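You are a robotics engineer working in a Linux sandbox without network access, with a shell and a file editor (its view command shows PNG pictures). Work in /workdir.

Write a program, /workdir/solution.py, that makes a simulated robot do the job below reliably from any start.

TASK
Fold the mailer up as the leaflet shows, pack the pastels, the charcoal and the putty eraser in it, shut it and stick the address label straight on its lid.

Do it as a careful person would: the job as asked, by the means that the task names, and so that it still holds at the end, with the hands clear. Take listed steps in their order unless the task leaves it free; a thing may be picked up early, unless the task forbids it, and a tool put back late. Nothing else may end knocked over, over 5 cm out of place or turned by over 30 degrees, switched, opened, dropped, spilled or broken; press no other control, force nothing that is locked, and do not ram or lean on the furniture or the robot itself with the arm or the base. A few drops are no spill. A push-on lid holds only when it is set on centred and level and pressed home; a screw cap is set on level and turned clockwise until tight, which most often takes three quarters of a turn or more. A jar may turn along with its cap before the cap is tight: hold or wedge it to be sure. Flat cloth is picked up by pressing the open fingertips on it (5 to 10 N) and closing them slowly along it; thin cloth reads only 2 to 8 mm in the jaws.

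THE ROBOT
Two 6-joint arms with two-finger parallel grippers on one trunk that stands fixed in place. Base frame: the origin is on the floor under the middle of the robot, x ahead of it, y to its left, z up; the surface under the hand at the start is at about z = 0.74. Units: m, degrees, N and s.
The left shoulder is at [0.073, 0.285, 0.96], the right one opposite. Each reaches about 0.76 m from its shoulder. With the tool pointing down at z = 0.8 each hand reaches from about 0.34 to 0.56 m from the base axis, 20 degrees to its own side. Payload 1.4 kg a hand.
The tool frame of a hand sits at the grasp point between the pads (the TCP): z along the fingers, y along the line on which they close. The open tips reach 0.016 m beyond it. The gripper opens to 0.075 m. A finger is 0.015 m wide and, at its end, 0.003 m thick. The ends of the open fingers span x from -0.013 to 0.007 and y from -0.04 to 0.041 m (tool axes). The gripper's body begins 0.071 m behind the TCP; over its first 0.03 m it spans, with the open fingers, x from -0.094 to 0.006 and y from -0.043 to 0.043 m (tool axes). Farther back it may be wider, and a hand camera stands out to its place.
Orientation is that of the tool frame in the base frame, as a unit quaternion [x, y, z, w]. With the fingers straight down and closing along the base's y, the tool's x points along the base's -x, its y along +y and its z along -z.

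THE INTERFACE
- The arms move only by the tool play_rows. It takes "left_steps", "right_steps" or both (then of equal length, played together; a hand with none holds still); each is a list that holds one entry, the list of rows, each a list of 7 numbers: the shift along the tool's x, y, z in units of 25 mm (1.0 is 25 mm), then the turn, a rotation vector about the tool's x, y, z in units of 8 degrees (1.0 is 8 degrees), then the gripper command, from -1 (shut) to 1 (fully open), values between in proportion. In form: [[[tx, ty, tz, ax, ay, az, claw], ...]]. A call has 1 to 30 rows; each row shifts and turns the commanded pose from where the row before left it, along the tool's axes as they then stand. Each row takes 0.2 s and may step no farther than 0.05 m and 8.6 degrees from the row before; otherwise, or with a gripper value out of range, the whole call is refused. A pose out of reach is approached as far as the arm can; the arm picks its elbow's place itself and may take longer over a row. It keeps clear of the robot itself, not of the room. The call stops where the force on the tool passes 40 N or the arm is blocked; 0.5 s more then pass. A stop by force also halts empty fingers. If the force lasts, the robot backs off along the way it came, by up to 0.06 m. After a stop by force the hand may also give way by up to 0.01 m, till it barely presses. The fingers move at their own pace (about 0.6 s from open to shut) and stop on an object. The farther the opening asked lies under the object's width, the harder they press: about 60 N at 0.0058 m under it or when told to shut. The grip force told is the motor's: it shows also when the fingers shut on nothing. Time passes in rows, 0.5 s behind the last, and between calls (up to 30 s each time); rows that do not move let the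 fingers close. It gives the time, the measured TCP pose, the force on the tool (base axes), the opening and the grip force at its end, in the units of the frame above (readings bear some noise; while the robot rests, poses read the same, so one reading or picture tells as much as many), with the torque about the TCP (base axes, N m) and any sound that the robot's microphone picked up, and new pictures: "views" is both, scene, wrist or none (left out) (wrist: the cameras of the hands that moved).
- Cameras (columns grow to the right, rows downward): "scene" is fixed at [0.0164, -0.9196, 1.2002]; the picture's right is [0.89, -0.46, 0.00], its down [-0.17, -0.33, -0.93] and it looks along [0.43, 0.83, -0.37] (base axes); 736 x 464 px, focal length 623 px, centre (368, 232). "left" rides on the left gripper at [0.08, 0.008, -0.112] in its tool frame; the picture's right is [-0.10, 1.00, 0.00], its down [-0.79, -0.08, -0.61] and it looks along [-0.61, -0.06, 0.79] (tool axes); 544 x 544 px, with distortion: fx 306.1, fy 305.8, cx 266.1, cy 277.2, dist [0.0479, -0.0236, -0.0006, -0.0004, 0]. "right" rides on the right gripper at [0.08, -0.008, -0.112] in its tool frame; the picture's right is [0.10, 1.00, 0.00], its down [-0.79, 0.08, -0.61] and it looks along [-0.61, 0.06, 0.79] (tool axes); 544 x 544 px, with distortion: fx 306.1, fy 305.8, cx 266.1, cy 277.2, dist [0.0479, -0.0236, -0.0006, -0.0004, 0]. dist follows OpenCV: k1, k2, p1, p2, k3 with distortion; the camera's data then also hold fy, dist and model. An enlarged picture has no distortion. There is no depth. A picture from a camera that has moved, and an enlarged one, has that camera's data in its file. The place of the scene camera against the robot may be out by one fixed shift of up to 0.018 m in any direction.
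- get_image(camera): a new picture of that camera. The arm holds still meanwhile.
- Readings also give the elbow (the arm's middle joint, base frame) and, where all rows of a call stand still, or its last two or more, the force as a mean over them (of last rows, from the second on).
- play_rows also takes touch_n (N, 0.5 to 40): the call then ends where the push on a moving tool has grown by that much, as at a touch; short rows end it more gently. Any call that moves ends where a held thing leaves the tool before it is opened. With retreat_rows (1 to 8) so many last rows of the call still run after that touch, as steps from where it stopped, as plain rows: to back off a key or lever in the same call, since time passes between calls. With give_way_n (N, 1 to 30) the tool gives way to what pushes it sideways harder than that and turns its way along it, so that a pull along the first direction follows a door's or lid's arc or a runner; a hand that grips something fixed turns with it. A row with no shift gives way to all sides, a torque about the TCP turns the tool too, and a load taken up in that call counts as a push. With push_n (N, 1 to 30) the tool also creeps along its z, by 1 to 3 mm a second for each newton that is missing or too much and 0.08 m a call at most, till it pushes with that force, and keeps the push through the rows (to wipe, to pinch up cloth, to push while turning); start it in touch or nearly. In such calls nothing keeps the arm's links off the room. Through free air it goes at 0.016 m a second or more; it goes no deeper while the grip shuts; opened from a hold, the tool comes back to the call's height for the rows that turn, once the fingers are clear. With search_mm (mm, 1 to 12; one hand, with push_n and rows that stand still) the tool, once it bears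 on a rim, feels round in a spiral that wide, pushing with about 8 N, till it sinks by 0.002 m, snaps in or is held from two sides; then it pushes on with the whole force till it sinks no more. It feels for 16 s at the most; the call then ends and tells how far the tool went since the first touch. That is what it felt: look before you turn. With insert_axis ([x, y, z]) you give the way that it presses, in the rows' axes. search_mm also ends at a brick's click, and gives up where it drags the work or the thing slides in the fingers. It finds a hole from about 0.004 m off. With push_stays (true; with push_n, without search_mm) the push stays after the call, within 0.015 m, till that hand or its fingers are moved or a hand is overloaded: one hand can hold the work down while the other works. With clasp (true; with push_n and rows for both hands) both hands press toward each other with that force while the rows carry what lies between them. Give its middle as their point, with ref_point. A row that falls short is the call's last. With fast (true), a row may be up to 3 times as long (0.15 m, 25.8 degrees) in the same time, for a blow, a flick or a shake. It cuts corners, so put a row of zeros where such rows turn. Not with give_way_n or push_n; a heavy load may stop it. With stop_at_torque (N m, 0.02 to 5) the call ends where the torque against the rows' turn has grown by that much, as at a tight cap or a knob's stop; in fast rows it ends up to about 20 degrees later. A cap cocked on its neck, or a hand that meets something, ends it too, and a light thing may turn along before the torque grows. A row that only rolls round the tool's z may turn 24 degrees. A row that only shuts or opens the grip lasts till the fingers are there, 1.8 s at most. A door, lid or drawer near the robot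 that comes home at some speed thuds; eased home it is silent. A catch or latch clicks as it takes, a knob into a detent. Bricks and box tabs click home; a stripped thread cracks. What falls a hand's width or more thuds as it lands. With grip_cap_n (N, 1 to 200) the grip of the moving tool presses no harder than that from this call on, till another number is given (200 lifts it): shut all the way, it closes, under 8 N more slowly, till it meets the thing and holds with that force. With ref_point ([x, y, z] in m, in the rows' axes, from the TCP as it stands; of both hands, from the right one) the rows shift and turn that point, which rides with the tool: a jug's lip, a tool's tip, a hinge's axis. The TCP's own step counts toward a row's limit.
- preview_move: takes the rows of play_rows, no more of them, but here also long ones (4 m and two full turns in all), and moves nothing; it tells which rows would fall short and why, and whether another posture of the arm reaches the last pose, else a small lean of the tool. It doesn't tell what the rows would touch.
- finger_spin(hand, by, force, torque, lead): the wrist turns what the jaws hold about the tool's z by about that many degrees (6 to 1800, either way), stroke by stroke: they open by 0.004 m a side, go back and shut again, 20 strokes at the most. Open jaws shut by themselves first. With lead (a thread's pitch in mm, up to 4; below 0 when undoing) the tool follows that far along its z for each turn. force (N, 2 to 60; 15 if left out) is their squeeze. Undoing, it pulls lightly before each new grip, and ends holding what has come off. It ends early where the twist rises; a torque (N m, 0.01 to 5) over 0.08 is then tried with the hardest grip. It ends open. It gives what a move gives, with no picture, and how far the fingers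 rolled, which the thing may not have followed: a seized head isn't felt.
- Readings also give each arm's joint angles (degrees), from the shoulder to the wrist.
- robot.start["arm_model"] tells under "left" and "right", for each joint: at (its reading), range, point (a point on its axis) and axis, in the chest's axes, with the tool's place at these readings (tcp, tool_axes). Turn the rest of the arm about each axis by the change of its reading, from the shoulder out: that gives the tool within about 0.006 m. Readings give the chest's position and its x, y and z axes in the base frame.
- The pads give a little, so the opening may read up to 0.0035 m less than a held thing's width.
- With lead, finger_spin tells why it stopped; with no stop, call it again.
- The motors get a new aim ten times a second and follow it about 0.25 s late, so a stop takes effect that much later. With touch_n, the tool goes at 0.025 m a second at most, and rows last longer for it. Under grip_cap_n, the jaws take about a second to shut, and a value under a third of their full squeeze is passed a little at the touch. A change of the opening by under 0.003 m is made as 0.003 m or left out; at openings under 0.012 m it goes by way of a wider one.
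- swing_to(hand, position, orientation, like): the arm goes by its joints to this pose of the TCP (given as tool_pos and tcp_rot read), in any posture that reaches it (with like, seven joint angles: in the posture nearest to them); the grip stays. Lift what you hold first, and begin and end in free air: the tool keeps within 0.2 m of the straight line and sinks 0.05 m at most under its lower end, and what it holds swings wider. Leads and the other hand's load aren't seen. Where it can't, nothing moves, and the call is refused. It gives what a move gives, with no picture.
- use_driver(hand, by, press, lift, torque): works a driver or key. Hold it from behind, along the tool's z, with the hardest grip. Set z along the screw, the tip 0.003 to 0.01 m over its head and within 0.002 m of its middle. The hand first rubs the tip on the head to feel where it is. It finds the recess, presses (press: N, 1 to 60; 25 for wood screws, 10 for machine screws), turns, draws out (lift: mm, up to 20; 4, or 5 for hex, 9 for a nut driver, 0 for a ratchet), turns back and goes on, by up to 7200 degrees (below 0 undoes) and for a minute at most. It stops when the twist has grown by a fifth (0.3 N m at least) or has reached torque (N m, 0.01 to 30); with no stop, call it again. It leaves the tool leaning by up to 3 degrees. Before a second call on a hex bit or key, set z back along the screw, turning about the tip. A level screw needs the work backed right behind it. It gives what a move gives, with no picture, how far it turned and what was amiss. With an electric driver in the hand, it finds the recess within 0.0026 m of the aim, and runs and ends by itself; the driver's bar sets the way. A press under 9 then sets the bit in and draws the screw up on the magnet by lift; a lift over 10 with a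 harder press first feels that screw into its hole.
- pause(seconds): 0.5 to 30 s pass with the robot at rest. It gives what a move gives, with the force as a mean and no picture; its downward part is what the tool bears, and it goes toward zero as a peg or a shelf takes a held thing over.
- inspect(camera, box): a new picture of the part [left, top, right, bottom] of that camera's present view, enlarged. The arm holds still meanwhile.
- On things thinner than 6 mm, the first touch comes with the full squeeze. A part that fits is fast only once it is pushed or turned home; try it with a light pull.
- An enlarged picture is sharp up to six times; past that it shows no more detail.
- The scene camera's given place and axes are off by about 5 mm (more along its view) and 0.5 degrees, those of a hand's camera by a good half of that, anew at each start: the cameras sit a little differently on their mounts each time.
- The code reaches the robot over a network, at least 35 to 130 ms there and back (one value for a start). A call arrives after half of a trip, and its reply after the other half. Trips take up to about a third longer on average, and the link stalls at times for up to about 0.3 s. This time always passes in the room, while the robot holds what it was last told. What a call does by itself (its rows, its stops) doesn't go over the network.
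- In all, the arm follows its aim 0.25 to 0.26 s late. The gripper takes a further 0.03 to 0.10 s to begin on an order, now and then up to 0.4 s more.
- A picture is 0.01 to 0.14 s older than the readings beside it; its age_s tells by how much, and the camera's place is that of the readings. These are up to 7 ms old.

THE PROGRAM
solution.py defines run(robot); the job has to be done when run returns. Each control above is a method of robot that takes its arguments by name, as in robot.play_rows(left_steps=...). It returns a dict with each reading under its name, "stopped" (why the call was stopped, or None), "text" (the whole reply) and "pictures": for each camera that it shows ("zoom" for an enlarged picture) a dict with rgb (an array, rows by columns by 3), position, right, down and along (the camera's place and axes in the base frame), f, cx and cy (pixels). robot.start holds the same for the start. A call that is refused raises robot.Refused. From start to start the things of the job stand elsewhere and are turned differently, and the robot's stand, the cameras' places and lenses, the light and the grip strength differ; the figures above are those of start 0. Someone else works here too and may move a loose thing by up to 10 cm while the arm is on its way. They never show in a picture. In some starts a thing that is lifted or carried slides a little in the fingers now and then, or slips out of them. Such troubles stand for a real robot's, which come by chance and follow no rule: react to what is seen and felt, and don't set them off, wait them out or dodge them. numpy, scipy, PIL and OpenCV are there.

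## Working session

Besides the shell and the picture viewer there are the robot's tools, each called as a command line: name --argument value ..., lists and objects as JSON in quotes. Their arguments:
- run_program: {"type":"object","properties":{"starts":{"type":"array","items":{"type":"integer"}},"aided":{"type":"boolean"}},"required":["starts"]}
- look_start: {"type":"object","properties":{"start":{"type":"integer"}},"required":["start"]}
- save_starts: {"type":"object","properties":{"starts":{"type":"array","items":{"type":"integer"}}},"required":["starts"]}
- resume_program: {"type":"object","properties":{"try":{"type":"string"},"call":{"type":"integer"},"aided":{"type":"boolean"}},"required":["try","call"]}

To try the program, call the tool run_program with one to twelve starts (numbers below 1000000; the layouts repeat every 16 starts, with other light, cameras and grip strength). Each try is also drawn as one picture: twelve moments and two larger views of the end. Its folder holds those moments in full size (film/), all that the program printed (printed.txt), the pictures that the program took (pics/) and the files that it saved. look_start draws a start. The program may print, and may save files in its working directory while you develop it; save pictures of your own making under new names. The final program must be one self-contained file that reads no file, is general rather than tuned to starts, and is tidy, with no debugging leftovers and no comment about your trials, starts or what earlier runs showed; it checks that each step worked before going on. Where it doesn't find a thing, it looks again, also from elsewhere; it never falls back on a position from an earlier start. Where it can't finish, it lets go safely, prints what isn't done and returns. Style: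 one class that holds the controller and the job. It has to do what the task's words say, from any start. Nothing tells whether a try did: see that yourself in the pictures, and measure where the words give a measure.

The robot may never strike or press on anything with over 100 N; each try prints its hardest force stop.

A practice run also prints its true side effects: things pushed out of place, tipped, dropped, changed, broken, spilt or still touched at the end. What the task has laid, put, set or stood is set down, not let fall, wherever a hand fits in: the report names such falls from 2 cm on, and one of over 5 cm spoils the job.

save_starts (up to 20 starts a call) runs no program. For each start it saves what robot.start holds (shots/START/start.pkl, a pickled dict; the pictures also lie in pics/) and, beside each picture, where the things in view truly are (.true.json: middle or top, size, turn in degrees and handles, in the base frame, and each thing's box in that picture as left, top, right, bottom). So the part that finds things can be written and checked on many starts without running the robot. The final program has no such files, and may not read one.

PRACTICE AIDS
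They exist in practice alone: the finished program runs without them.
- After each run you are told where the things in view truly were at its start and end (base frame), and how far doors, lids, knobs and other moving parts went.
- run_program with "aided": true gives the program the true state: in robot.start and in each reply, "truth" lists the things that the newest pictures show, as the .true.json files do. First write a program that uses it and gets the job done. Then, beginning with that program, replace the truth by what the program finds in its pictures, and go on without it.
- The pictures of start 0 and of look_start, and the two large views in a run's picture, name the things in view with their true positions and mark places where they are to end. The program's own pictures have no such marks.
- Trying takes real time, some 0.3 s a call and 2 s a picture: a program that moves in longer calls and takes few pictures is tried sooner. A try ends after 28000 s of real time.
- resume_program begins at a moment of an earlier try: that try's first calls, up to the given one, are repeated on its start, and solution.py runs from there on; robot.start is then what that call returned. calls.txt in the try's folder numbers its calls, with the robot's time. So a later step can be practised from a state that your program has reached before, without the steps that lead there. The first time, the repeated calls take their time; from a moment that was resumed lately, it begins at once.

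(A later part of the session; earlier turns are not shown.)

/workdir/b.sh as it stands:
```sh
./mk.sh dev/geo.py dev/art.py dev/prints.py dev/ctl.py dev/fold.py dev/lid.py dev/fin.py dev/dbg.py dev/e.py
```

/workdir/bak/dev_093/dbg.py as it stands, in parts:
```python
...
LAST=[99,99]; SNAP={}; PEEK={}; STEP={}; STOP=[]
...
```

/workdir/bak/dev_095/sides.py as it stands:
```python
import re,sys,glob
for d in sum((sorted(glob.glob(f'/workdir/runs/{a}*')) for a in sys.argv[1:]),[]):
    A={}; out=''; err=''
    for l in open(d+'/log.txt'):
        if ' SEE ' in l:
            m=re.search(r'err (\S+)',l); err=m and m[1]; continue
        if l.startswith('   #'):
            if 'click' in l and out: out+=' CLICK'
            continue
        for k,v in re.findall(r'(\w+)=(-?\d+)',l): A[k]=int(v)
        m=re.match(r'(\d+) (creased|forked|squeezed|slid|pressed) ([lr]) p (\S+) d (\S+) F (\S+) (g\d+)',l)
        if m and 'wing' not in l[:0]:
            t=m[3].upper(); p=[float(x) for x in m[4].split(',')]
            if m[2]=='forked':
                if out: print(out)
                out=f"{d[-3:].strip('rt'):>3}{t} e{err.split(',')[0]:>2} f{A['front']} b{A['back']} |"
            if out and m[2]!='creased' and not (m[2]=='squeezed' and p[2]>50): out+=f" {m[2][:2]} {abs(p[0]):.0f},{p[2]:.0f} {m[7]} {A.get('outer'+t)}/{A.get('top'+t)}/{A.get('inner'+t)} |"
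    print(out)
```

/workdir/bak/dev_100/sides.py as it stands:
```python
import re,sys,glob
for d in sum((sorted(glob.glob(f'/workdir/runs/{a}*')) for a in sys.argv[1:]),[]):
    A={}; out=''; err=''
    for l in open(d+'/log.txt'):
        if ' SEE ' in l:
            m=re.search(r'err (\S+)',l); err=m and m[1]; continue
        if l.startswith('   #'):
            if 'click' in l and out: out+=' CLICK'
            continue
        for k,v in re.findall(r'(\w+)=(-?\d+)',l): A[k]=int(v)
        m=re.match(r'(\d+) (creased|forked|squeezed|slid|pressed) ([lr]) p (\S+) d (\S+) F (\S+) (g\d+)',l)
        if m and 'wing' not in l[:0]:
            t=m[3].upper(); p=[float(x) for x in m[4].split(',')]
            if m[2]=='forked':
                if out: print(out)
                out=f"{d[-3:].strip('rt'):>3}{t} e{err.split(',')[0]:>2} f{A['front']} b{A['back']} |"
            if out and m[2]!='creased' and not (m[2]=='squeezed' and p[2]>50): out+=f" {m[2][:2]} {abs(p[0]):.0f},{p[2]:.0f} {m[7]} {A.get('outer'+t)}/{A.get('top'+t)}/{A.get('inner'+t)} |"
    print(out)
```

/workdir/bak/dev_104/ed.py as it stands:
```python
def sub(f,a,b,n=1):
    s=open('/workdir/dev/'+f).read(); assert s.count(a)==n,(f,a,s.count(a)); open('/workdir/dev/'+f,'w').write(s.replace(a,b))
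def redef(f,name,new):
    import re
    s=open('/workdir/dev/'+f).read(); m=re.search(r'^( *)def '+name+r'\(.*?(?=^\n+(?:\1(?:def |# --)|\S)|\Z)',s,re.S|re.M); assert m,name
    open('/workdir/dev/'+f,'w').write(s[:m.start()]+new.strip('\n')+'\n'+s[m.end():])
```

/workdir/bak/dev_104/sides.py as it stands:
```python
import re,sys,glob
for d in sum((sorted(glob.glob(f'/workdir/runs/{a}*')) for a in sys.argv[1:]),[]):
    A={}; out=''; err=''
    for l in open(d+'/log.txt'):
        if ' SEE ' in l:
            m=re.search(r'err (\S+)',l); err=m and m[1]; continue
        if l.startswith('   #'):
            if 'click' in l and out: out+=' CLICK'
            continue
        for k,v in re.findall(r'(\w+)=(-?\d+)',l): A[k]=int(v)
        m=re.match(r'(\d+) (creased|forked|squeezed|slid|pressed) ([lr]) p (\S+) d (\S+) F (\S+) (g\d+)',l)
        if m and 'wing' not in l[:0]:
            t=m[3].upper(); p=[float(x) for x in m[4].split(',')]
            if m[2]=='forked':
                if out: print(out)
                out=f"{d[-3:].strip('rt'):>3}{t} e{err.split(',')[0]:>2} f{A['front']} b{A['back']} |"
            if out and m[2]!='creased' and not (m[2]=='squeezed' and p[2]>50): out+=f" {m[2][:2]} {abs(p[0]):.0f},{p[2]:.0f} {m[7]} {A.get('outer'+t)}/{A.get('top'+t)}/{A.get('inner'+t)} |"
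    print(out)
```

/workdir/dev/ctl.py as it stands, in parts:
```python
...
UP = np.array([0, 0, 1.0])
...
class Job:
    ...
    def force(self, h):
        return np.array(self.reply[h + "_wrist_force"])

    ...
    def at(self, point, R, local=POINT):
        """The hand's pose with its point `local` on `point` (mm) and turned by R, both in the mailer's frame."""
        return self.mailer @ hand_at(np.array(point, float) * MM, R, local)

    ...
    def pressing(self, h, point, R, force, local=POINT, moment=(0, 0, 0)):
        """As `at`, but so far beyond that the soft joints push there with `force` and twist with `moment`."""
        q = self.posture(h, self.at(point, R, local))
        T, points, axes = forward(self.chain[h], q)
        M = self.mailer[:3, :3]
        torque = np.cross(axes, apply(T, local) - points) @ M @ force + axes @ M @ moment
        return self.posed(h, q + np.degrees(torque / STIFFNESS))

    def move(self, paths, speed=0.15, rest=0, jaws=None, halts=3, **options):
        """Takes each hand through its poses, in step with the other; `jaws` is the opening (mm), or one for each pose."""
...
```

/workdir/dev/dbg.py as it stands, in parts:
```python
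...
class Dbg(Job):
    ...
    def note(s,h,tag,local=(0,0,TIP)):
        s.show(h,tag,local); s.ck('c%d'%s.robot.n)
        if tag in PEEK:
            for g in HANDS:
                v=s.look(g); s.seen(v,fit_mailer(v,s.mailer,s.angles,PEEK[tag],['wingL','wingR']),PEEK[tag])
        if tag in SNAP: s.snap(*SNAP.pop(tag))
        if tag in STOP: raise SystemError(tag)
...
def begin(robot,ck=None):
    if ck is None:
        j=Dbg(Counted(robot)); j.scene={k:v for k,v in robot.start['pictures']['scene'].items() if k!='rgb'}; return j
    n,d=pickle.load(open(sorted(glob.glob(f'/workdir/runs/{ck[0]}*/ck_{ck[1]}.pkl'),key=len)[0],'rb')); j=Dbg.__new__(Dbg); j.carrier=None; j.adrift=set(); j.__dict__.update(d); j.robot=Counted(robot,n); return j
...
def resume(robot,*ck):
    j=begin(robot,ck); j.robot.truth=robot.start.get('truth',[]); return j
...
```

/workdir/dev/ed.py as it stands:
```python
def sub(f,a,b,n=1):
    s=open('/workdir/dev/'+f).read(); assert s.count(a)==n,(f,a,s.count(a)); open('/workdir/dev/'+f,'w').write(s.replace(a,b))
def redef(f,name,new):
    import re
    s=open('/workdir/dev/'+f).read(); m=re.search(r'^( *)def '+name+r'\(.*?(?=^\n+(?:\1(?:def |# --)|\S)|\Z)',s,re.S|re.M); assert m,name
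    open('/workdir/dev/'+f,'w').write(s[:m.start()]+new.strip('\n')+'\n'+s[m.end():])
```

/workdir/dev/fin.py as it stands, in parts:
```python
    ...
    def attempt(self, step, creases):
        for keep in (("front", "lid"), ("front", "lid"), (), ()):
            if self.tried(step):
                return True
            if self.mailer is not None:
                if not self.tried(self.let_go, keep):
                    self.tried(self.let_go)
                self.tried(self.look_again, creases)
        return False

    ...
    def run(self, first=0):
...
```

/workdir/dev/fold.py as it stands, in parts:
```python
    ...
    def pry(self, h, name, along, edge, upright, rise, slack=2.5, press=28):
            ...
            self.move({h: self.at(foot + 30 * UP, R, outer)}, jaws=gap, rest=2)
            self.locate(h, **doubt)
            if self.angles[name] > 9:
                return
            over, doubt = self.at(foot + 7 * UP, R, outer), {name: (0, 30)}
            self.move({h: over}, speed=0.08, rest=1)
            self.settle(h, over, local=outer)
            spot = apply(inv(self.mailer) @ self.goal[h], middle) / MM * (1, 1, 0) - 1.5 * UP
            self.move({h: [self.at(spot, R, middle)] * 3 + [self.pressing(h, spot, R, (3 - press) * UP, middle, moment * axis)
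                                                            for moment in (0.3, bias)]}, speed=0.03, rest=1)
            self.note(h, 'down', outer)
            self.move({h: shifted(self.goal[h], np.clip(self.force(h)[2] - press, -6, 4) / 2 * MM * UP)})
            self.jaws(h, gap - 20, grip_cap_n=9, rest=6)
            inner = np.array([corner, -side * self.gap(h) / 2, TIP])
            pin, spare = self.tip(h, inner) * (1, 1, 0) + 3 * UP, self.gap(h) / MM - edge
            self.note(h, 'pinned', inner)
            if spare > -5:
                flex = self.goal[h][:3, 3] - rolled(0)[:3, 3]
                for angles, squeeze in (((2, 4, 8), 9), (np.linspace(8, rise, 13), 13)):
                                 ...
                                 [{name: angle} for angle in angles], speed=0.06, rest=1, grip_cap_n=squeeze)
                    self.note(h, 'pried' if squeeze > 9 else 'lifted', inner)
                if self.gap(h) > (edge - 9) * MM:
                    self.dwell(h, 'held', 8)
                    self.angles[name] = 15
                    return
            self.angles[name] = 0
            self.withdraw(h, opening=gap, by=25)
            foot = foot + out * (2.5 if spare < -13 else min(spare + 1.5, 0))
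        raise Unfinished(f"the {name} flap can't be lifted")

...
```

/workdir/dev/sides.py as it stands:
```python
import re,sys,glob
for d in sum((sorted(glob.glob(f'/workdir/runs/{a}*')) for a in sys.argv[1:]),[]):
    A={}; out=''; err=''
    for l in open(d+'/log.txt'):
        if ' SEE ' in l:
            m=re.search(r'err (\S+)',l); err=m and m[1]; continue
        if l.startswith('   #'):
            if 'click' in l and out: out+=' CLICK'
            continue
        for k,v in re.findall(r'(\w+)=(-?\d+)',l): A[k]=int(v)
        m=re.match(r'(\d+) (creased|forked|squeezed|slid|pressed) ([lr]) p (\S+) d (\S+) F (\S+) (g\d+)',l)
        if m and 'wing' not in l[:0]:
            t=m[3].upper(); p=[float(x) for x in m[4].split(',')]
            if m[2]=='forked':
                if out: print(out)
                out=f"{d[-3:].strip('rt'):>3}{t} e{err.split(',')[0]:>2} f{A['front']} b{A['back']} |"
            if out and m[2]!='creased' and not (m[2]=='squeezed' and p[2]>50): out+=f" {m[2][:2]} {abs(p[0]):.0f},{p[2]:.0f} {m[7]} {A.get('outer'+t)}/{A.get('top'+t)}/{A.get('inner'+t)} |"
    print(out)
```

resume_program --try "110_start115" --call 47 --aided true

```text
start 115: the program ran to its end; ended at 125 s after 13 calls; force stops 1, the hardest at 42 N; side effects: kit mailer is still touched; kit mailer front is still touched; picture: runs/111_start115/film.png
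truly, at the start (base frame, m): mailer middle [0.345, 0.098, 0.741], turned -106.0 degrees; pastels middle [0.501, -0.347, 0.757], turned -96.0 degrees; mailer inside top [0.349, 0.097, 0.743], turned -106.0 degrees; charcoal middle [0.427, -0.336, 0.756], turned -102.0 degrees; putty eraser middle [0.362, -0.336, 0.756], turned -91.0 degrees; label middle [0.398, 0.43, 0.815], turned -90.0 degrees; picking board middle [0.437, -0.337, 0.744], turned -99.0 degrees; mailer right inner wall middle [0.286, -0.105, 0.741], turned to 0.0 degrees (shut 90.0, open 0.0); mailer front wall middle [0.255, 0.124, 0.741], turned to 0.0 degrees (shut 90.0, open 0.0); mailer right wall top middle [0.297, -0.068, 0.741], turned to 0.0 degrees (shut 90.0, open 0.0); mailer right front ear middle [0.222, 0.007, 0.741], turned to -0.0 degrees (shut 90.0, open 0.0); mailer right back ear middle [0.401, -0.045, 0.741], turned to 0.0 degrees (shut 90.0, open 0.0); mailer right outer wall middle [0.308, -0.031, 0.741], turned to -0.0 degrees (shut 90.0, open 0.0); mailer right lid wing middle [0.493, -0.064, 0.741], turned to 0.0 degrees (shut 90.0, open 0.0); mailer left front ear middle [0.29, 0.24, 0.741], turned to -0.0 degrees (shut 90.0, open 0.0); mailer back wall middle [0.436, 0.071, 0.741], turned to -0.0 degrees (shut 90.0, open 0.0)
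truly, at the end (base frame, m): mailer middle [0.363, 0.085, 0.742], turned -92.0 degrees; pastels middle [0.501, -0.347, 0.757], turned -96.0 degrees; mailer inside top [0.367, 0.085, 0.743], turned -92.0 degrees; charcoal middle [0.427, -0.336, 0.756], turned -102.0 degrees; putty eraser middle [0.362, -0.336, 0.756], turned -91.0 degrees; label middle [0.398, 0.43, 0.815], turned -90.0 degrees; mailer front wall middle [0.269, 0.088, 0.741], turned to 0.0 degrees (shut 90.0, open 0.0); mailer left front ear middle [0.274, 0.209, 0.742], turned to 0.1 degrees (shut 90.0, open 0.0); mailer left outer wall middle [0.368, 0.219, 0.742], turned to 0.0 degrees (shut 90.0, open 0.0); mailer right front ear middle [0.266, -0.033, 0.742], turned to 0.0 degrees (shut 90.0, open 0.0); mailer left wall top middle [0.369, 0.258, 0.742], turned to 0.1 degrees (shut 90.0, open 0.0); mailer back wall middle [0.458, 0.082, 0.742], turned to -0.0 degrees (shut 90.0, open 0.0); mailer right outer wall middle [0.359, -0.049, 0.742], turned to 0.0 degrees (shut 90.0, open 0.0); mailer left inner wall middle [0.371, 0.296, 0.742], turned to 0.0 degrees (shut 90.0, open 0.0); mailer left back ear middle [0.461, 0.203, 0.742], turned to 0.0 degrees (shut 90.0, open 0.0); mailer right wall top middle [0.358, -0.088, 0.742], turned to 0.2 degrees (shut 90.0, open 0.0)
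truly, parts that move: mailer right inner wall turns from 90 (shut) to 0 (open) degrees: 0 at the start, 0 to 0 on the way, 0 at the end; mailer front wall turns from 90 (shut) to 0 (open) degrees: 0 at the start, 0 to 0 on the way, 0 at the end; mailer right wall top turns from 90 (shut) to 0 (open) degrees: 0 at the start, 0 to 0.2 on the way, 0.2 at the end; mailer right front ear turns from 90 (shut) to 0 (open) degrees: -0 at the start, -0 to -0 on the way, 0 at the end; mailer right back ear turns from 90 (shut) to 0 (open) degrees: 0 at the start, 0 to 0 on the way, 0 at the end; mailer right outer wall turns from 90 (shut) to 0 (open) degrees: -0 at the start, -0 to -0 on the way, 0 at the end; mailer right lid wing turns from 90 (shut) to 0 (open) degrees: 0 at the start, 0 to 0 on the way, 0 at the end; mailer left front ear turns from 90 (shut) to 0 (open) degrees: -0 at the start, -0 to 0.1 on the way, 0.1 at the end
Trouble: stopped in row 2 (left hand): the force on the tool passed its limit at 42 N (the readings are from after the stop); the commanded pose is now the measured one
```

```bash
cd /workdir; cut -c1-200 runs/111_start115/log.txt
```

```text
===== 2 fold up the front wall call 47 t 106.1 12:42:03
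51 SEE l 0.91/186 mv 2.9,2.1,-0.1 err 1,4,1 
56 touch l p -34.7,-94.4,4.8 d 4,2,-3 F -5,-6,29 g73 M(0.363,0.085,0.742,-92.0,t0) 
57 u0.25 l p -35.6,-95.1,4.0 d -1,-3,-5 F -5,-7,28 g73 
58 u0.50 l p -36.5,-95.9,2.3 d -5,-8,-6 F -4,-6,34 g73 
59 u0.75 l p -37.4,-96.4,2.0 d -10,-13,-9 F -4,-5,34 g73 
   # 60 play_rows stopped in row 2 (left hand): the force on the tool passed its limit at 42 N (the readings are from after the stop); the commanded pose is now the measured one stopped in row 2 (left
60 TROUBLE stopped in row 2 (left hand): the force on the tool passed its limit at 42 N (the readings are from after the stop); the commanded pose is now the measured one ['front_wall:1309', 'pry:1100
EXC SystemError('troubles') ['exp:2164', 'run:2017', 'attempt:1984', 'tried:1979', 'troubled:2064']
```

```bash
cd /workdir && python3 - <<'EOF'
exec(open('dev/ed.py').read())
sub('fold.py','''            self.move({h: [self.at(spot, R, middle)] * 3 + [self.pressing(h, spot, R, (3 - press) * UP, middle, moment * axis)
                                                            for moment in (0.3, bias)]}, speed=0.03, rest=1)
''','''            self.move({h: self.at(spot, R, middle)}, speed=0.03)
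            self.note(h, 'touch', outer)
            spot = spot + max(self.force(h)[2] - 15, 0) / 4 * UP
            self.move({h: [self.pressing(h, spot, R, (3 - press) * UP, middle, moment * axis) for moment in (0.3, bias)]},
                      speed=0.03, rest=1)
''')
sub('fold.py',"(2.5 if spare < -13 else min(spare + 1.5, 0))","(2.5 if edge + spare < gap - 16 else min(spare + 1.5, 0))")
sub('fin.py','''for keep in (("front", "lid"), ("front", "lid"), (), ()):''','''for keep in [("front", "lid")] * 2 + [()] * 3:''')
EOF
cat > dev/e.py <<'EOF'
def exp(robot):
    j=resume(robot,'110_start115','2'); LAST[:]=8,3; j.run(2)
EOF
./b.sh; awk '/===== 5/{f=1} /===== 6/{f=0} f' runs/110_start116/log.txt | cut -c1-140 | head -12;  awk '/===== 7/{f=1} /===== 8/{f=0} f' runs/110_start116/log.txt | cut -c1-140 | tail -22
```

```text
built
===== 5 fold up the back wall call 122 t 311.9 12:04:45
125 clamped r p 49.0,-58.9,45.4 d 22,-9,-14 F 2,-1,20 g3 M(0.381,0.082,0.742,-89.0,t0) front=92
129 SEE l 0.74/131 mv 0.1,-0.5,0.2 err 4,-12,-1 
   # 132 play_rows stopped in row 8 (left hand): the force on the tool passed its limit at 40 N (the readings are from after the stop); the 
132 TROUBLE stopped in row 8 (left hand): the force on the tool passed its limit at 40 N (the readings are from after the stop); the command
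139 SEE l 0.87/390 mv 3.5,2.9,-0.1 err 4,-7,-1 back=1 lid=0
141 clamped r p 48.6,-59.6,44.3 d 22,-9,-13 F 3,-2,24 g3 M(0.381,0.083,0.741,-89.0,t0) 
145 SEE l 0.75/127 mv -1.5,1.7,0.3 err 4,-10,-1 
148 down l p -110.1,128.8,-4.8 d 13,7,-15 F -1,-7,26 g73 
150 pinned l p -109.2,57.7,-2.1 d 12,7,-18 F -1,-4,26 g69 
151 lifted l p -108.1,54.4,-2.8 d 9,-4,-13 F 1,3,26 g69 back=7
152 pried l p -106.4,51.4,-5.8 d -2,-47,-24 F -2,0,21 g53 bearL=1
287 lifted r p 181.8,-15.0,-4.6 d 26,-18,-11 F 0,-1,25 g67 innerR=8
288 pried r p 178.9,-12.0,-2.9 d -22,-11,-25 F -5,4,26 g65 fearR=82 innerR=40
289 held r p 204.1,-5.9,20.0 d -20,-12,-28 F -3,3,27 g65 
293 SEE r 0.92/173 mv 1.9,3.3,0.1 err 5,-10,-0 innerR=16
296 behind r p 215.5,-7.6,6.8 d -2,-1,-1 F -1,0,2 g72 fearR=81 innerR=17
298 raised r p 192.7,-8.6,85.3 d -5,1,5 F -1,2,0 g49 innerR=22 outerR=34 topR=1
300 inserted r p 154.5,-27.3,37.8 d -2,5,1 F 3,-4,3 g36 innerR=27 outerR=31 topR=3
302 pinched r p 156.7,-20.8,35.0 d -7,4,5 F 6,-0,6 g2 M(0.378,0.122,0.741,-93.0,t0) innerR=5 outerR=28 topR=25
303 creased r p 142.2,-20.5,143.6 d -2,-1,1 F -5,4,0 g50 M(0.378,0.122,0.743,-93.0,t2) fearR=82 front=88 innerR=19 topR=42
305 forked r p 81.3,-4.6,19.4 d 1,-3,-3 F 5,-2,3 g32 M(0.378,0.122,0.742,-93.0,t0) bearR=90 fearR=90 front=87 innerR=58 outerR=90 topR=99
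   # 306 play_rows stopped in row 4 (left hand): the force on the tool passed its limit at 40 N (the readings are from after the stop); the 
306 TROUBLE stopped in row 4 (left hand): the force on the tool passed its limit at 40 N (the readings are from after the stop); the command
313 SEE r 0.67/264 mv -2.9,-0.6,-0.6 err 3,-8,-1 fearR=81(90) outerR=94 topR=93(79) innerR=95
315 clamped l p -45.4,-67.1,45.5 d -13,-12,-7 F 1,1,21 g3 M(0.379,0.121,0.744,-93.0,t3) back=88 front=90 topR=79
317 SEE r 0.63/251 mv -1.3,-4.6,1.4 err 2,-13,0 front=86(90) fearR=81(90) topR=93(79)
319 clamped l p -46.4,-67.0,45.3 d -13,-12,-7 F -4,1,24 g3 M(0.378,0.121,0.744,-91.0,t3) 
   # 322 play_rows  heard: click, click
322 forked r p 82.7,-7.3,19.2 d 1,-1,-3 F 4,-3,1 g34 M(0.378,0.121,0.743,-90.0,t1) front=88 innerR=99 topR=80
323 squeezed r p 94.3,-7.9,17.2 d 1,-0,-2 F -2,2,8 g9 innerR=100
325 slid r p 95.6,-9.5,11.1 d 16,-16,-14 F 0,-2,20 g9 M(0.378,0.121,0.741,-90.0,t0) front=87
334 pressed r p 98.0,-5.7,66.5 d -1,-17,-18 F -2,2,25 g0 M(0.376,0.121,0.742,-90.0,t0) back=89 front=89 innerR=88 lid=-24 topR=91
338 SEE r 0.80/255 mv 0.2,-4.1,-2.1 err 3,-9,-1 lid=-25 topR=86(91) innerR=93(88)
```

resume_program --try "110_start115" --call 47 --aided true

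```text
start 115: the program ran to its end; ended at 848 s after 282 calls; force stops 1, the hardest at 52 N; side effects: none; picture: runs/112_start115/film.png
truly, at the start (base frame, m): mailer middle [0.345, 0.098, 0.741], turned -106.0 degrees; pastels middle [0.501, -0.347, 0.757], turned -96.0 degrees; mailer inside top [0.349, 0.097, 0.743], turned -106.0 degrees; charcoal middle [0.427, -0.336, 0.756], turned -102.0 degrees; putty eraser middle [0.362, -0.336, 0.756], turned -91.0 degrees; label middle [0.398, 0.43, 0.815], turned -90.0 degrees; picking board middle [0.437, -0.337, 0.744], turned -99.0 degrees; mailer right inner wall middle [0.286, -0.105, 0.741], turned to 0.0 degrees (shut 90.0, open 0.0); mailer front wall middle [0.255, 0.124, 0.741], turned to 0.0 degrees (shut 90.0, open 0.0); mailer right wall top middle [0.297, -0.068, 0.741], turned to 0.0 degrees (shut 90.0, open 0.0); mailer right front ear middle [0.222, 0.007, 0.741], turned to -0.0 degrees (shut 90.0, open 0.0); mailer right back ear middle [0.401, -0.045, 0.741], turned to 0.0 degrees (shut 90.0, open 0.0); mailer right outer wall middle [0.308, -0.031, 0.741], turned to -0.0 degrees (shut 90.0, open 0.0); mailer right lid wing middle [0.493, -0.064, 0.741], turned to 0.0 degrees (shut 90.0, open 0.0); mailer left front ear middle [0.29, 0.24, 0.741], turned to -0.0 degrees (shut 90.0, open 0.0); mailer back wall middle [0.436, 0.071, 0.741], turned to -0.0 degrees (shut 90.0, open 0.0)
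truly, at the end (base frame, m): mailer middle [0.364, 0.126, 0.741], turned -93.0 degrees; pastels middle [0.501, -0.347, 0.757], turned -96.0 degrees; mailer inside top [0.368, 0.126, 0.743], turned -93.0 degrees; charcoal middle [0.427, -0.336, 0.756], turned -102.0 degrees; putty eraser middle [0.362, -0.336, 0.756], turned -91.0 degrees; label middle [0.398, 0.43, 0.815], turned -90.0 degrees; mailer right lid wing middle [0.44, 0.009, 0.866], turned to 0.1 degrees (shut 90.0, open 0.0); mailer right wall top middle [0.36, 0.031, 0.813], turned to 89.6 degrees (shut 90.0, open 0.0); mailer right front ear middle [0.327, 0.033, 0.776], turned to 89.5 degrees (shut 90.0, open 0.0); mailer right outer wall middle [0.359, 0.028, 0.777], turned to 89.6 degrees (shut 90.0, open 0.0); mailer right inner wall middle [0.36, 0.035, 0.778], turned to 89.8 degrees (shut 90.0, open 0.0); mailer right back ear middle [0.393, 0.03, 0.776], turned to 89.5 degrees (shut 90.0, open 0.0); mailer left lid wing middle [0.451, 0.236, 0.866], turned to -1.3 degrees (shut 90.0, open 0.0); mailer left wall top middle [0.369, 0.222, 0.813], turned to 89.9 degrees (shut 90.0, open 0.0); mailer lid middle [0.445, 0.122, 0.866], turned to -20.6 degrees (shut 90.0, open 0.0); mailer tuck flap middle [0.478, 0.121, 0.949], turned to -0.6 degrees (shut 90.0, open 0.0)
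truly, parts that move: mailer right inner wall turns from 90 (shut) to 0 (open) degrees: 0 at the start, 0 to 110.2 on the way, 89.8 at the end; mailer front wall turns from 90 (shut) to 0 (open) degrees: 0 at the start, 0 to 155.9 on the way, 89.2 at the end; mailer right wall top turns from 90 (shut) to 0 (open) degrees: 0 at the start, -0.3 to 99.3 on the way, 89.6 at the end; mailer right front ear turns from 90 (shut) to 0 (open) degrees: -0 at the start, -61.3 to 139.7 on the way, 89.5 at the end; mailer right back ear turns from 90 (shut) to 0 (open) degrees: 0 at the start, -19.9 to 150.2 on the way, 89.5 at the end; mailer right outer wall turns from 90 (shut) to 0 (open) degrees: -0 at the start, -0 to 90.3 on the way, 89.6 at the end; mailer right lid wing turns from 90 (shut) to 0 (open) degrees: 0 at the start, -0.7 to 2.4 on the way, 0.1 at the end; mailer left front ear turns from 90 (shut) to 0 (open) degrees: -0 at the start, -61.3 to 155 on the way, 89.5 at the end
Trouble: stopped in row 22 (left hand): the force on the tool passed its limit at 52 N (the readings are from after the stop); the commanded pose is now the measured one
```

```bash
cd /workdir; grep "touch\| down\|pinned\|pried\|TROUBLE\|hold\|slid\|pressed" runs/112_start115/log.txt | cut -c1-100
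```

```text
54 touch l p -40.3,-130.3,0.4 d 3,1,-3 F -7,-7,30 g73 M(0.363,0.085,0.742,-92.0,t0) 
55 down l p -44.2,-137.1,-2.2 d -14,-31,-2 F -1,-1,28 g74 
57 pinned l p -44.2,-64.6,-1.1 d -17,-32,-11 F -3,-0,24 g70 
59 pried l p -43.8,-59.6,-0.1 d -8,28,-22 F 2,2,30 g66 M(0.363,0.085,0.741,-92.0,t0) front=38
68 hold r p 49.0,20.5,-1.9 d 29,-17,-25 F 4,-3,28 g0 M(0.365,0.085,0.741,-92.0,t0) front=17
133 touch l p -108.2,130.3,2.4 d 1,-1,-5 F 2,2,11 g73 
134 down l p -108.4,129.4,-3.1 d 14,11,-16 F 0,-8,30 g73 M(0.368,0.086,0.741,-91.0,t0) 
136 pinned l p -108.2,56.6,0.4 d 13,12,-18 F 2,-1,30 g71 
138 pried l p -106.7,52.2,-2.0 d 0,-45,-26 F 2,11,33 g64 M(0.368,0.086,0.742,-91.0,t1) back=37 bearL
193 touch l p -247.0,-9.2,1.4 d 2,3,-4 F 1,-6,28 g74 M(0.36,0.089,0.742,-90.0,t0) back=92 lid=-29
194 down l p -249.6,-15.1,-2.1 d -17,-16,-3 F 3,-1,28 g74 
196 pinned l p -176.8,-14.0,-0.9 d -17,-18,-9 F 3,-3,29 g72 
198 pried l p -171.8,-19.2,-0.3 d 26,-17,-19 F -3,-1,31 g64 M(0.36,0.089,0.741,-90.0,t0) back=87 bea
216 TROUBLE stopped in row 22 (left hand): the force on the tool passed its limit at 52 N (the readi
229 slid home r p 75.3,81.3,121.7 d 5,1,-0 F 2,-10,0 g2 M(0.352,0.085,0.742,-92.0,t1) back=81 innerL
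242 slid l p -96.3,-9.8,10.6 d -5,-17,-7 F -1,-3,18 g9 innerL=100 topL=80
247 pressed l p -97.9,-7.2,71.1 d 13,-16,-13 F 1,0,28 g0 front=88 innerL=90 topL=91
291 touch r p 247.7,-8.9,-1.5 d -2,1,-2 F 1,-2,4 g74 M(0.366,0.127,0.742,-92.0,t0) front=87
292 down r p 253.2,-14.0,-6.9 d 26,-12,-5 F -0,-2,27 g74 
294 pinned r p 180.4,-12.9,-6.2 d 27,-15,-14 F 1,-3,26 g70 
296 pried r p 175.8,-11.2,-3.2 d -30,-4,-27 F 1,1,28 g64 innerR=40
317 slid r p 94.2,-8.0,9.7 d 11,-12,-12 F 1,-0,18 g9 innerR=100 topR=80
325 pressed r p 96.2,-6.3,66.7 d -11,-9,-19 F -2,0,26 g0 M(0.364,0.126,0.742,-93.0,t0) front=89 inne
```

```bash
cd /workdir; awk '$1>=198 && $1<=243 || /^   # 2[0-4]/' runs/112_start115/log.txt | cut -c1-150; python3 dev/sides.py 110 | cut -c1-190
```

```text
198 pried l p -171.8,-19.2,-0.3 d 26,-17,-19 F -3,-1,31 g64 M(0.36,0.089,0.741,-90.0,t0) back=87 bearL=90 innerL=40 lid=-24
199 held l p -198.6,-12.9,23.8 d 22,-16,-24 F -4,-1,31 g63 
203 SEE l 0.95/162 mv 0.1,-6.5,-0.2 err -6,4,0 bearR=0(-8) innerL=16
207 behind l p -214.0,-9.8,5.9 d 1,13,2 F -1,-7,8 g72 M(0.36,0.088,0.742,-90.0,t0) back=88 bearL=88 innerL=15 lid=-25 topL=-2
209 raised l p -192.5,-5.3,88.0 d 5,-2,2 F 2,-3,-1 g49 M(0.359,0.088,0.742,-90.0,t0) innerL=21 lid=-26 outerL=34 topL=1 wingL=-2
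211 inserted l p -154.1,-27.7,39.3 d 2,6,-0 F -3,-3,4 g36 back=89 innerL=30 outerL=27 topL=5
213 pinched l p -161.3,-23.2,34.6 d 8,9,4 F -9,-0,5 g2 M(0.362,0.085,0.741,-89.0,t0) back=92 innerL=3 lid=-30 topL=29
214 creased l p -142.2,-17.3,141.9 d 2,-4,3 F 1,1,-2 g48 M(0.361,0.085,0.742,-89.0,t0) innerL=14 topL=46 wingR=2
   # 216 play_rows stopped in row 22 (left hand): the force on the tool passed its limit at 52 N (the readings are from after the stop); the commanded
216 TROUBLE stopped in row 22 (left hand): the force on the tool passed its limit at 52 N (the readings are from after the stop); the commanded pose i
223 SEE l 0.75/322 mv 6.3,-2.6,0.2 err -1,3,1 back=86 lid=-24 bearR=0(-8) outerL=42 topL=52(47) innerL=10(17)
226 SEE l 0.78/282 mv 0.7,-12.4,-1.5 err -0,3,-0 back=92 lid=-28 bearR=0(-8) topL=52(47) innerL=10(17)
229 slid home r p 75.3,81.3,121.7 d 5,1,-0 F 2,-10,0 g2 M(0.352,0.085,0.742,-92.0,t1) back=81 innerL=16 lid=-19 wingR=0
230 rehomed r p 77.9,60.5,117.5 d 14,7,-18 F -0,6,13 g2 M(0.346,0.085,0.742,-92.0,t0) back=92 lid=-30
232 SEE l 0.79/261 mv -0.2,-21.2,-1.4 err -1,3,0 back=92 lid=-32(-30) bearR=0(-8) topL=52(46) innerL=10(16)
235 SEE l 0.77/293 mv -0.1,-0.4,-0.1 err -1,2,0 back=89 lid=-29(-26) bearR=0(-8) topL=52(46) innerL=11(16)
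239 forked l p -85.6,-8.6,16.3 d 2,1,0 F -3,-4,3 g31 M(0.346,0.085,0.741,-92.0,t0) back=89 bearL=90 fearL=91 front=88 innerL=62 lid=-27 outerL=90 topL
240 squeezed l p -95.6,-9.2,15.2 d 0,1,-0 F 0,2,7 g8 M(0.346,0.084,0.741,-92.0,t0) fearL=90 innerL=110 topL=70
   # 242 play_rows  heard: click, click
242 slid l p -96.3,-9.8,10.6 d -5,-17,-7 F -1,-3,18 g9 innerL=100 topL=80
112R e 3 f86 b91 | fo 80,19 g33 90/98/59 | sq 93,18 g8 90/68/112 | CLICK sl 93,10 g9 90/81/99 | pr 96,69 g0 90/88/92 |
112L e 1 f87 b91 | fo 82,19 g32 90/99/58 | sq 92,18 g8 90/74/107 | CLICK sl 94,12 g9 90/81/99 | pr 98,68 g0 90/89/91 |
113L e-2 f86 b90 | fo 80,17 g32 90/98/60 | sq 90,16 g8 90/70/110 | CLICK sl 91,10 g9 90/81/100 | pr 94,68 g0 90/89/92 |
113R e-0 f87 b90 | fo 85,20 g26 89/96/65 | sq 94,18 g8 90/69/111 | CLICK sl 96,11 g9 90/81/100 | pr 96,67 g0 90/90/90 |
114R e 9 f86 b89 | fo 80,18 g32 90/98/60 | sq 92,16 g8 90/70/110 | CLICK sl 92,10 g9 90/81/100 | pr 97,68 g0 90/88/92 |
114L e 5 f87 b89 | fo 81,20 g31 90/99/58 | sq 92,19 g8 90/72/108 | CLICK sl 93,12 g9 90/80/100 | pr 94,69 g0 90/89/92 |

116L e 3 f85 b90 | fo 82,18 g32 90/92/66 | sq 92,17 g9 90/69/111 | CLICK sl 93,11 g9 90/80/100 | pr 96,69 g0 90/89/92 |
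116R e 5 f87 b90 | fo 81,19 g32 90/99/58 | CLICK
116R e 2 f88 b88 | fo 83,19 g34 90/80/99 | sq 94,17 g9 90/80/100 | sl 96,11 g9 90/80/100 | pr 98,66 g0 90/91/88 |
117L e 3 f86 b91 | fo 82,19 g33 90/97/61 | sq 92,18 g8 90/68/112 | CLICK sl 92,13 g9 90/81/100 | pr 97,70 g0 90/86/94 |
117R e 3 f88 b91 | fo 83,18 g32 89/95/63 | sq 93,15 g8 90/75/106 | CLICK sl 94,11 g9 90/81/100 | pr 97,68 g0 90/90/90 |
118L e-4 f86 b87 | fo 80,18 g32 90/98/59 | sq 92,16 g8 90/70/110 | CLICK sl 93,10 g9 90/80/100 | pr 96,69 g0 90/85/94 |
118R e-1 f87 b88 | fo 82,20 g32 90/99/57 | sq 93,18 g8 90/73/107 | CLICK sl 95,10 g9 90/80/100 | pr 98,68 g0 90/89/91 |
119R e 8 f84 b87 | fo 82,19 g32 90/90/68 | sq 93,17 g8 90/70/110 | CLICK sl 94,13 g9 90/81/99 | pr 98,69 g0 90/86/94 |
119L e 8 f87 b88 | fo 82,19 g31 90/99/58 | sq 93,17 g8 90/72/108 | CLICK sl 94,11 g9 90/80/100 | pr 96,68 g0 90/89/92 |
122L e-1 f85 b88 | fo 80,19 g32 90/92/65 | sq 92,18 g8 90/69/111 | sl 93,12 g9 90/80/100 | CLICK sl 93,8 g9 90/80/100 | pr 96,70 g0 90/86/94 |
122R e 0 f87 b89 | fo 82,19 g32 90/99/58 | sq 93,18 g8 90/72/108 | CLICK sl 93,10 g10 90/81/99 | pr 96,68 g0 90/90/91 |
123L e 5 f88 b90 | fo 80,18 g33 90/99/57 | sq 92,17 g8 90/74/107 | CLICK sl 92,12 g9 90/81/100 | pr 95,68 g0 90/88/91 |
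123R e 8 f87 b89 | fo 83,19 g32 90/99/58 | sq 92,18 g8 90/72/108 | CLICK sl 94,12 g9 90/81/100 | pr 99,67 g0 90/88/92 |
125L e-1 f86 b90 | fo 80,19 g32 90/99/58 | sq 91,18 g9 90/69/111 | sl 95,13 g9 90/70/110 | sl 96,11 g9 90/71/109 | CLICK pr 97,70 g0 90/86/95 |
125R e-0 f86 b90 | fo 82,20 g32 90/99/57 | sq 93,19 g8 90/70/110 | CLICK sl 95,12 g9 90/80/100 | pr 98,68 g0 90/89/91 |
127L e-0 f86 b89 | fo 82,18 g29 90/99/62 | sq 92,17 g8 90/75/106 | CLICK sl 92,12 g9 90/81/99 | pr 97,69 g0 90/88/91 |
127R e-0 f87 b89 | fo 82,20 g32 90/99/57 | sq 92,19 g8 90/76/104 | CLICK sl 95,13 g9 90/81/100 | pr 97,68 g0 90/90/89 |
```

```bash
cd /workdir && cat > dev/e.py <<'EOF'
def exp(robot):
    LAST[:]=99,12; begin(robot).run()
EOF
./b.sh; rm -rf bak/dev_113; mkdir bak/dev_113; cp dev/*.py bak/dev_113/; df -h /workdir | tail -1
```

```text
built
/dev/vda        252G   19G   63G  23% /
```

run_program --starts '[120,121,124,126,129,130,131,133,135,136,138,142]' --aided true

```text
start 120: the program ran to its end; ended at 1359 s after 600 calls; force stops 1, the hardest at 40 N; side effects: none; picture: runs/113_start120/film.png
truly, at the start (base frame, m): mailer middle [0.415, 0.09, 0.741], turned -90.0 degrees; pastels middle [0.46, -0.344, 0.757], turned -123.0 degrees; mailer inside top [0.419, 0.09, 0.743], turned -90.0 degrees; charcoal middle [0.399, -0.3, 0.756], turned -129.0 degrees; putty eraser middle [0.341, -0.271, 0.756], turned -118.0 degrees; label middle [0.398, 0.43, 0.815], turned -90.0 degrees; mailer front wall middle [0.321, 0.09, 0.741], turned to 0.0 degrees (shut 90.0, open 0.0); mailer right inner wall middle [0.416, -0.121, 0.741], turned to 0.0 degrees (shut 90.0, open 0.0); mailer left front ear middle [0.322, 0.212, 0.741], turned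 to -0.0 degrees (shut 90.0, open 0.0); picking board middle [0.407, -0.306, 0.744], turned -126.0 degrees; mailer right front ear middle [0.323, -0.031, 0.741], turned to -0.0 degrees (shut 90.0, open 0.0); mailer right wall top middle [0.416, -0.083, 0.741], turned to 0.0 degrees (shut 90.0, open 0.0); mailer left outer wall middle [0.415, 0.224, 0.741], turned to -0.0 degrees (shut 90.0, open 0.0); mailer right outer wall middle [0.416, -0.044, 0.741], turned to -0.0 degrees (shut 90.0, open 0.0); mailer back wall middle [0.51, 0.09, 0.741], turned to -0.0 degrees (shut 90.0, open 0.0); mailer left wall top middle [0.415, 0.263, 0.741], turned to 0.0 degrees (shut 90.0, open 0.0)
truly, at the end (base frame, m): label middle [0.377, 0.039, 0.812], turned -103.0 degrees; label feeder middle [0.424, 0.43, 0.777], turned -90.0 degrees; picking board middle [0.407, -0.306, 0.744], turned -126.0 degrees; mailer left wall top middle [0.4, 0.141, 0.813], turned to 87.7 degrees (shut 90.0, open 0.0); mailer left inner wall middle [0.399, 0.137, 0.778], turned to 91.7 degrees (shut 90.0, open 0.0); mailer right wall top middle [0.357, -0.045, 0.813], turned to 89.1 degrees (shut 90.0, open 0.0); mailer lid middle [0.379, 0.048, 0.81], turned to 91.5 degrees (shut 90.0, open 0.0); mailer front wall middle [0.321, 0.061, 0.777], turned to 89.4 degrees (shut 90.0, open 0.0); mailer right outer wall middle [0.356, -0.048, 0.777], turned to 89.6 degrees (shut 90.0, open 0.0); mailer right lid wing middle [0.36, -0.038, 0.784], turned to 89.2 degrees (shut 90.0, open 0.0); folded orange t-shirt middle [0.422, 0.635, 0.771], turned -89.0 degrees; folded orange t-shirt middle [0.431, 0.628, 0.75], turned -91.0 degrees; mailer back wall middle [0.435, 0.035, 0.777], turned to 90.8 degrees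 (shut 90.0, open 0.0); mailer leaflet middle [0.679, -0.285, 0.873], turned -90.0 degrees
truly, parts that move: mailer front wall turns from 90 (shut) to 0 (open) degrees: 0 at the start, 0 to 151.6 on the way, 89.4 at the end; mailer right inner wall turns from 90 (shut) to 0 (open) degrees: 0 at the start, 0 to 109.3 on the way, 90.3 at the end; mailer left front ear turns from 90 (shut) to 0 (open) degrees: -0 at the start, -46.7 to 150.3 on the way, 89.5 at the end; mailer right front ear turns from 90 (shut) to 0 (open) degrees: -0 at the start, -46.7 to 140.2 on the way, 89.5 at the end; mailer right wall top turns from 90 (shut) to 0 (open) degrees: 0 at the start, -0.1 to 99.1 on the way, 89.1 at the end; mailer left outer wall turns from 90 (shut) to 0 (open) degrees: -0 at the start, -0.4 to 90.3 on the way, 89.6 at the end; mailer right outer wall turns from 90 (shut) to 0 (open) degrees: -0 at the start, -0 to 90.3 on the way, 89.6 at the end; mailer back wall turns from 90 (shut) to 0 (open) degrees: -0 at the start, -0 to 144.7 on the way, 90.8 at the end
Trouble: stopped in row 1 (left hand): the force on the tool passed its limit at 40 N (the readings are from after the stop); the commanded pose is now the measured one
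The mailer is folded, packed, shut and labelled.

start 121: the program ran to its end; ended at 1394 s after 601 calls; force stops 0; side effects: none; picture: runs/113_start121/film.png
truly, at the start (base frame, m): mailer middle [0.294, 0.007, 0.741], turned -96.0 degrees; pastels middle [0.463, -0.331, 0.757], turned -86.0 degrees; mailer inside top [0.298, 0.006, 0.743], turned -96.0 degrees; charcoal middle [0.388, -0.332, 0.756], turned -92.0 degrees; putty eraser middle [0.325, -0.344, 0.756], turned -81.0 degrees; label middle [0.348, 0.38, 0.815], turned -90.0 degrees; mailer left outer wall middle [0.307, 0.14, 0.741], turned to -0.0 degrees (shut 90.0, open 0.0); mailer left back ear middle [0.398, 0.118, 0.741], turned to 0.0 degrees (shut 90.0, open 0.0); mailer left wall top middle [0.311, 0.179, 0.741], turned to 0.0 degrees (shut 90.0, open 0.0); mailer back wall middle [0.388, -0.003, 0.741], turned to -0.0 degrees (shut 90.0, open 0.0); mailer right inner wall middle [0.272, -0.203, 0.741], turned to 0.0 degrees (shut 90.0, open 0.0); mailer left front ear middle [0.213, 0.137, 0.741], turned to -0.0 degrees (shut 90.0, open 0.0); mailer right wall top middle [0.276, -0.165, 0.741], turned to 0.0 degrees (shut 90.0, open 0.0); mailer left inner wall middle [0.315, 0.217, 0.741], turned to 0.0 degrees (shut 90.0, open 0.0); mailer front wall middle [0.2, 0.016, 0.741], turned to -0.0 degrees (shut 90.0, open 0.0); mailer right back ear middle [0.374, -0.123, 0.741], turned to 0.0 degrees (shut 90.0, open 0.0)
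truly, at the end (base frame, m): label middle [0.393, 0.038, 0.812], turned -102.0 degrees; label feeder middle [0.374, 0.38, 0.777], turned -90.0 degrees; picking board middle [0.399, -0.332, 0.744], turned -89.0 degrees; mailer left wall top middle [0.415, 0.14, 0.813], turned to 86.7 degrees (shut 90.0, open 0.0); mailer left outer wall middle [0.416, 0.143, 0.777], turned to 89.6 degrees (shut 90.0, open 0.0); mailer left inner wall middle [0.414, 0.136, 0.778], turned to 92.7 degrees (shut 90.0, open 0.0); folded orange t-shirt middle [0.372, 0.585, 0.771], turned -89.0 degrees; mailer right wall top middle [0.374, -0.046, 0.813], turned to 88.6 degrees (shut 90.0, open 0.0); folded orange t-shirt middle [0.381, 0.578, 0.75], turned -91.0 degrees; mailer front wall middle [0.337, 0.06, 0.777], turned to 89.4 degrees (shut 90.0, open 0.0); mailer lid middle [0.395, 0.047, 0.81], turned to 91.5 degrees (shut 90.0, open 0.0); mailer leaflet middle [0.635, -0.341, 0.873], turned -91.0 degrees; mailer right outer wall middle [0.373, -0.049, 0.777], turned to 89.6 degrees (shut 90.0, open 0.0); mailer right lid wing middle [0.377, -0.039, 0.784], turned to 89.2 degrees (shut 90.0, open 0.0); mailer back wall middle [0.452, 0.034, 0.777], turned to 90.9 degrees (shut 90.0, open 0.0)
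truly, parts that move: mailer left outer wall turns from 90 (shut) to 0 (open) degrees: -0 at the start, -0.2 to 90.3 on the way, 89.6 at the end; mailer left back ear turns from 90 (shut) to 0 (open) degrees: 0 at the start, -13.2 to 143.1 on the way, 89.5 at the end; mailer left wall top turns from 90 (shut) to 0 (open) degrees: 0 at the start, -0.9 to 98.9 on the way, 86.7 at the end; mailer back wall turns from 90 (shut) to 0 (open) degrees: -0 at the start, -0.1 to 147.4 on the way, 90.9 at the end; mailer right inner wall turns from 90 (shut) to 0 (open) degrees: 0 at the start, 0 to 108.6 on the way, 90.8 at the end; mailer left front ear turns from 90 (shut) to 0 (open) degrees: -0 at the start, -55.6 to 149.5 on the way, 89.5 at the end; mailer right wall top turns from 90 (shut) to 0 (open) degrees: 0 at the start, -0.1 to 99.2 on the way, 88.6 at the end; mailer left inner wall turns from 90 (shut) to 0 (open) degrees: 0 at the start, -0.2 to 110.1 on the way, 92.7 at the end
The mailer is folded, packed, shut and labelled.

start 124: the program ran to its end; ended at 1475 s after 664 calls; force stops 0; side effects: none; picture: runs/113_start124/film.png
truly, at the start (base frame, m): mailer middle [0.253, 0.022, 0.741], turned -96.0 degrees; pastels middle [0.37, -0.406, 0.757], turned -90.0 degrees; mailer inside top [0.257, 0.021, 0.743], turned -96.0 degrees; charcoal middle [0.295, -0.401, 0.756], turned -96.0 degrees; putty eraser middle [0.231, -0.408, 0.756], turned -85.0 degrees; label middle [0.298, 0.38, 0.815], turned -90.0 degrees; mailer back wall middle [0.347, 0.013, 0.741], turned to -0.0 degrees (shut 90.0, open 0.0); mailer right outer wall middle [0.24, -0.112, 0.741], turned to -0.0 degrees (shut 90.0, open 0.0); mailer front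 wall middle [0.159, 0.031, 0.741], turned to -0.0 degrees (shut 90.0, open 0.0); mailer right back ear middle [0.334, -0.108, 0.741], turned to 0.0 degrees (shut 90.0, open 0.0); mailer right wall top middle [0.236, -0.15, 0.741], turned to 0.0 degrees (shut 90.0, open 0.0); mailer right front ear middle [0.148, -0.09, 0.741], turned to -0.0 degrees (shut 90.0, open 0.0); mailer left outer wall middle [0.266, 0.155, 0.741], turned to -0.0 degrees (shut 90.0, open 0.0); mailer left back ear middle [0.357, 0.134, 0.741], turned to 0.0 degrees (shut 90.0, open 0.0); mailer lid middle [0.439, 0.004, 0.741], turned to -0.0 degrees (shut 90.0, open 0.0); mailer right inner wall middle [0.232, -0.188, 0.741], turned to 0.0 degrees (shut 90.0, open 0.0)
truly, at the end (base frame, m): mailer middle [0.394, 0.048, 0.741], turned -103.0 degrees; label middle [0.393, 0.04, 0.812], turned -101.0 degrees; label feeder middle [0.324, 0.38, 0.777], turned -90.0 degrees; picking board middle [0.301, -0.405, 0.744], turned -93.0 degrees; mailer left wall top middle [0.416, 0.14, 0.813], turned to 86.9 degrees (shut 90.0, open 0.0); mailer left front ear middle [0.384, 0.148, 0.776], turned to 89.5 degrees (shut 90.0, open 0.0); mailer left outer wall middle [0.417, 0.144, 0.777], turned to 89.6 degrees (shut 90.0, open 0.0); mailer left lid wing middle [0.415, 0.132, 0.784], turned to 89.2 degrees (shut 90.0, open 0.0); mailer left inner wall middle [0.415, 0.137, 0.778], turned to 92.5 degrees (shut 90.0, open 0.0); mailer leaflet middle [0.584, -0.334, 0.873], turned -91.0 degrees; folded orange t-shirt middle [0.322, 0.585, 0.771], turned -89.0 degrees; folded orange t-shirt middle [0.331, 0.578, 0.75], turned -91.0 degrees; mailer right wall top middle [0.373, -0.045, 0.813], turned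 to 86.9 degrees (shut 90.0, open 0.0); mailer front wall middle [0.336, 0.061, 0.777], turned to 89.4 degrees (shut 90.0, open 0.0); mailer lid middle [0.395, 0.048, 0.81], turned to 91.5 degrees (shut 90.0, open 0.0); mailer right outer wall middle [0.372, -0.048, 0.777], turned to 89.6 degrees (shut 90.0, open 0.0)
truly, parts that move: mailer back wall turns from 90 (shut) to 0 (open) degrees: -0 at the start, -0 to 146.6 on the way, 90.9 at the end; mailer right outer wall turns from 90 (shut) to 0 (open) degrees: -0 at the start, -0.1 to 90.3 on the way, 89.6 at the end; mailer front wall turns from 90 (shut) to 0 (open) degrees: -0 at the start, -0 to 154.4 on the way, 89.4 at the end; mailer right back ear turns from 90 (shut) to 0 (open) degrees: 0 at the start, -24.8 to 145.2 on the way, 89.5 at the end; mailer right wall top turns from 90 (shut) to 0 (open) degrees: 0 at the start, -0.1 to 99.2 on the way, 86.9 at the end; mailer right front ear turns from 90 (shut) to 0 (open) degrees: -0 at the start, -56.4 to 143.1 on the way, 89.5 at the end; mailer left outer wall turns from 90 (shut) to 0 (open) degrees: -0 at the start, -0.2 to 90.3 on the way, 89.6 at the end; mailer left back ear turns from 90 (shut) to 0 (open) degrees: 0 at the start, -11.5 to 146.1 on the way, 89.5 at the end
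Trouble: an arm is halted time and again
Trouble: an arm fell short of its aim
Trouble: an arm fell short of its aim
Trouble: an arm is halted time and again
Trouble: an arm fell short of its aim
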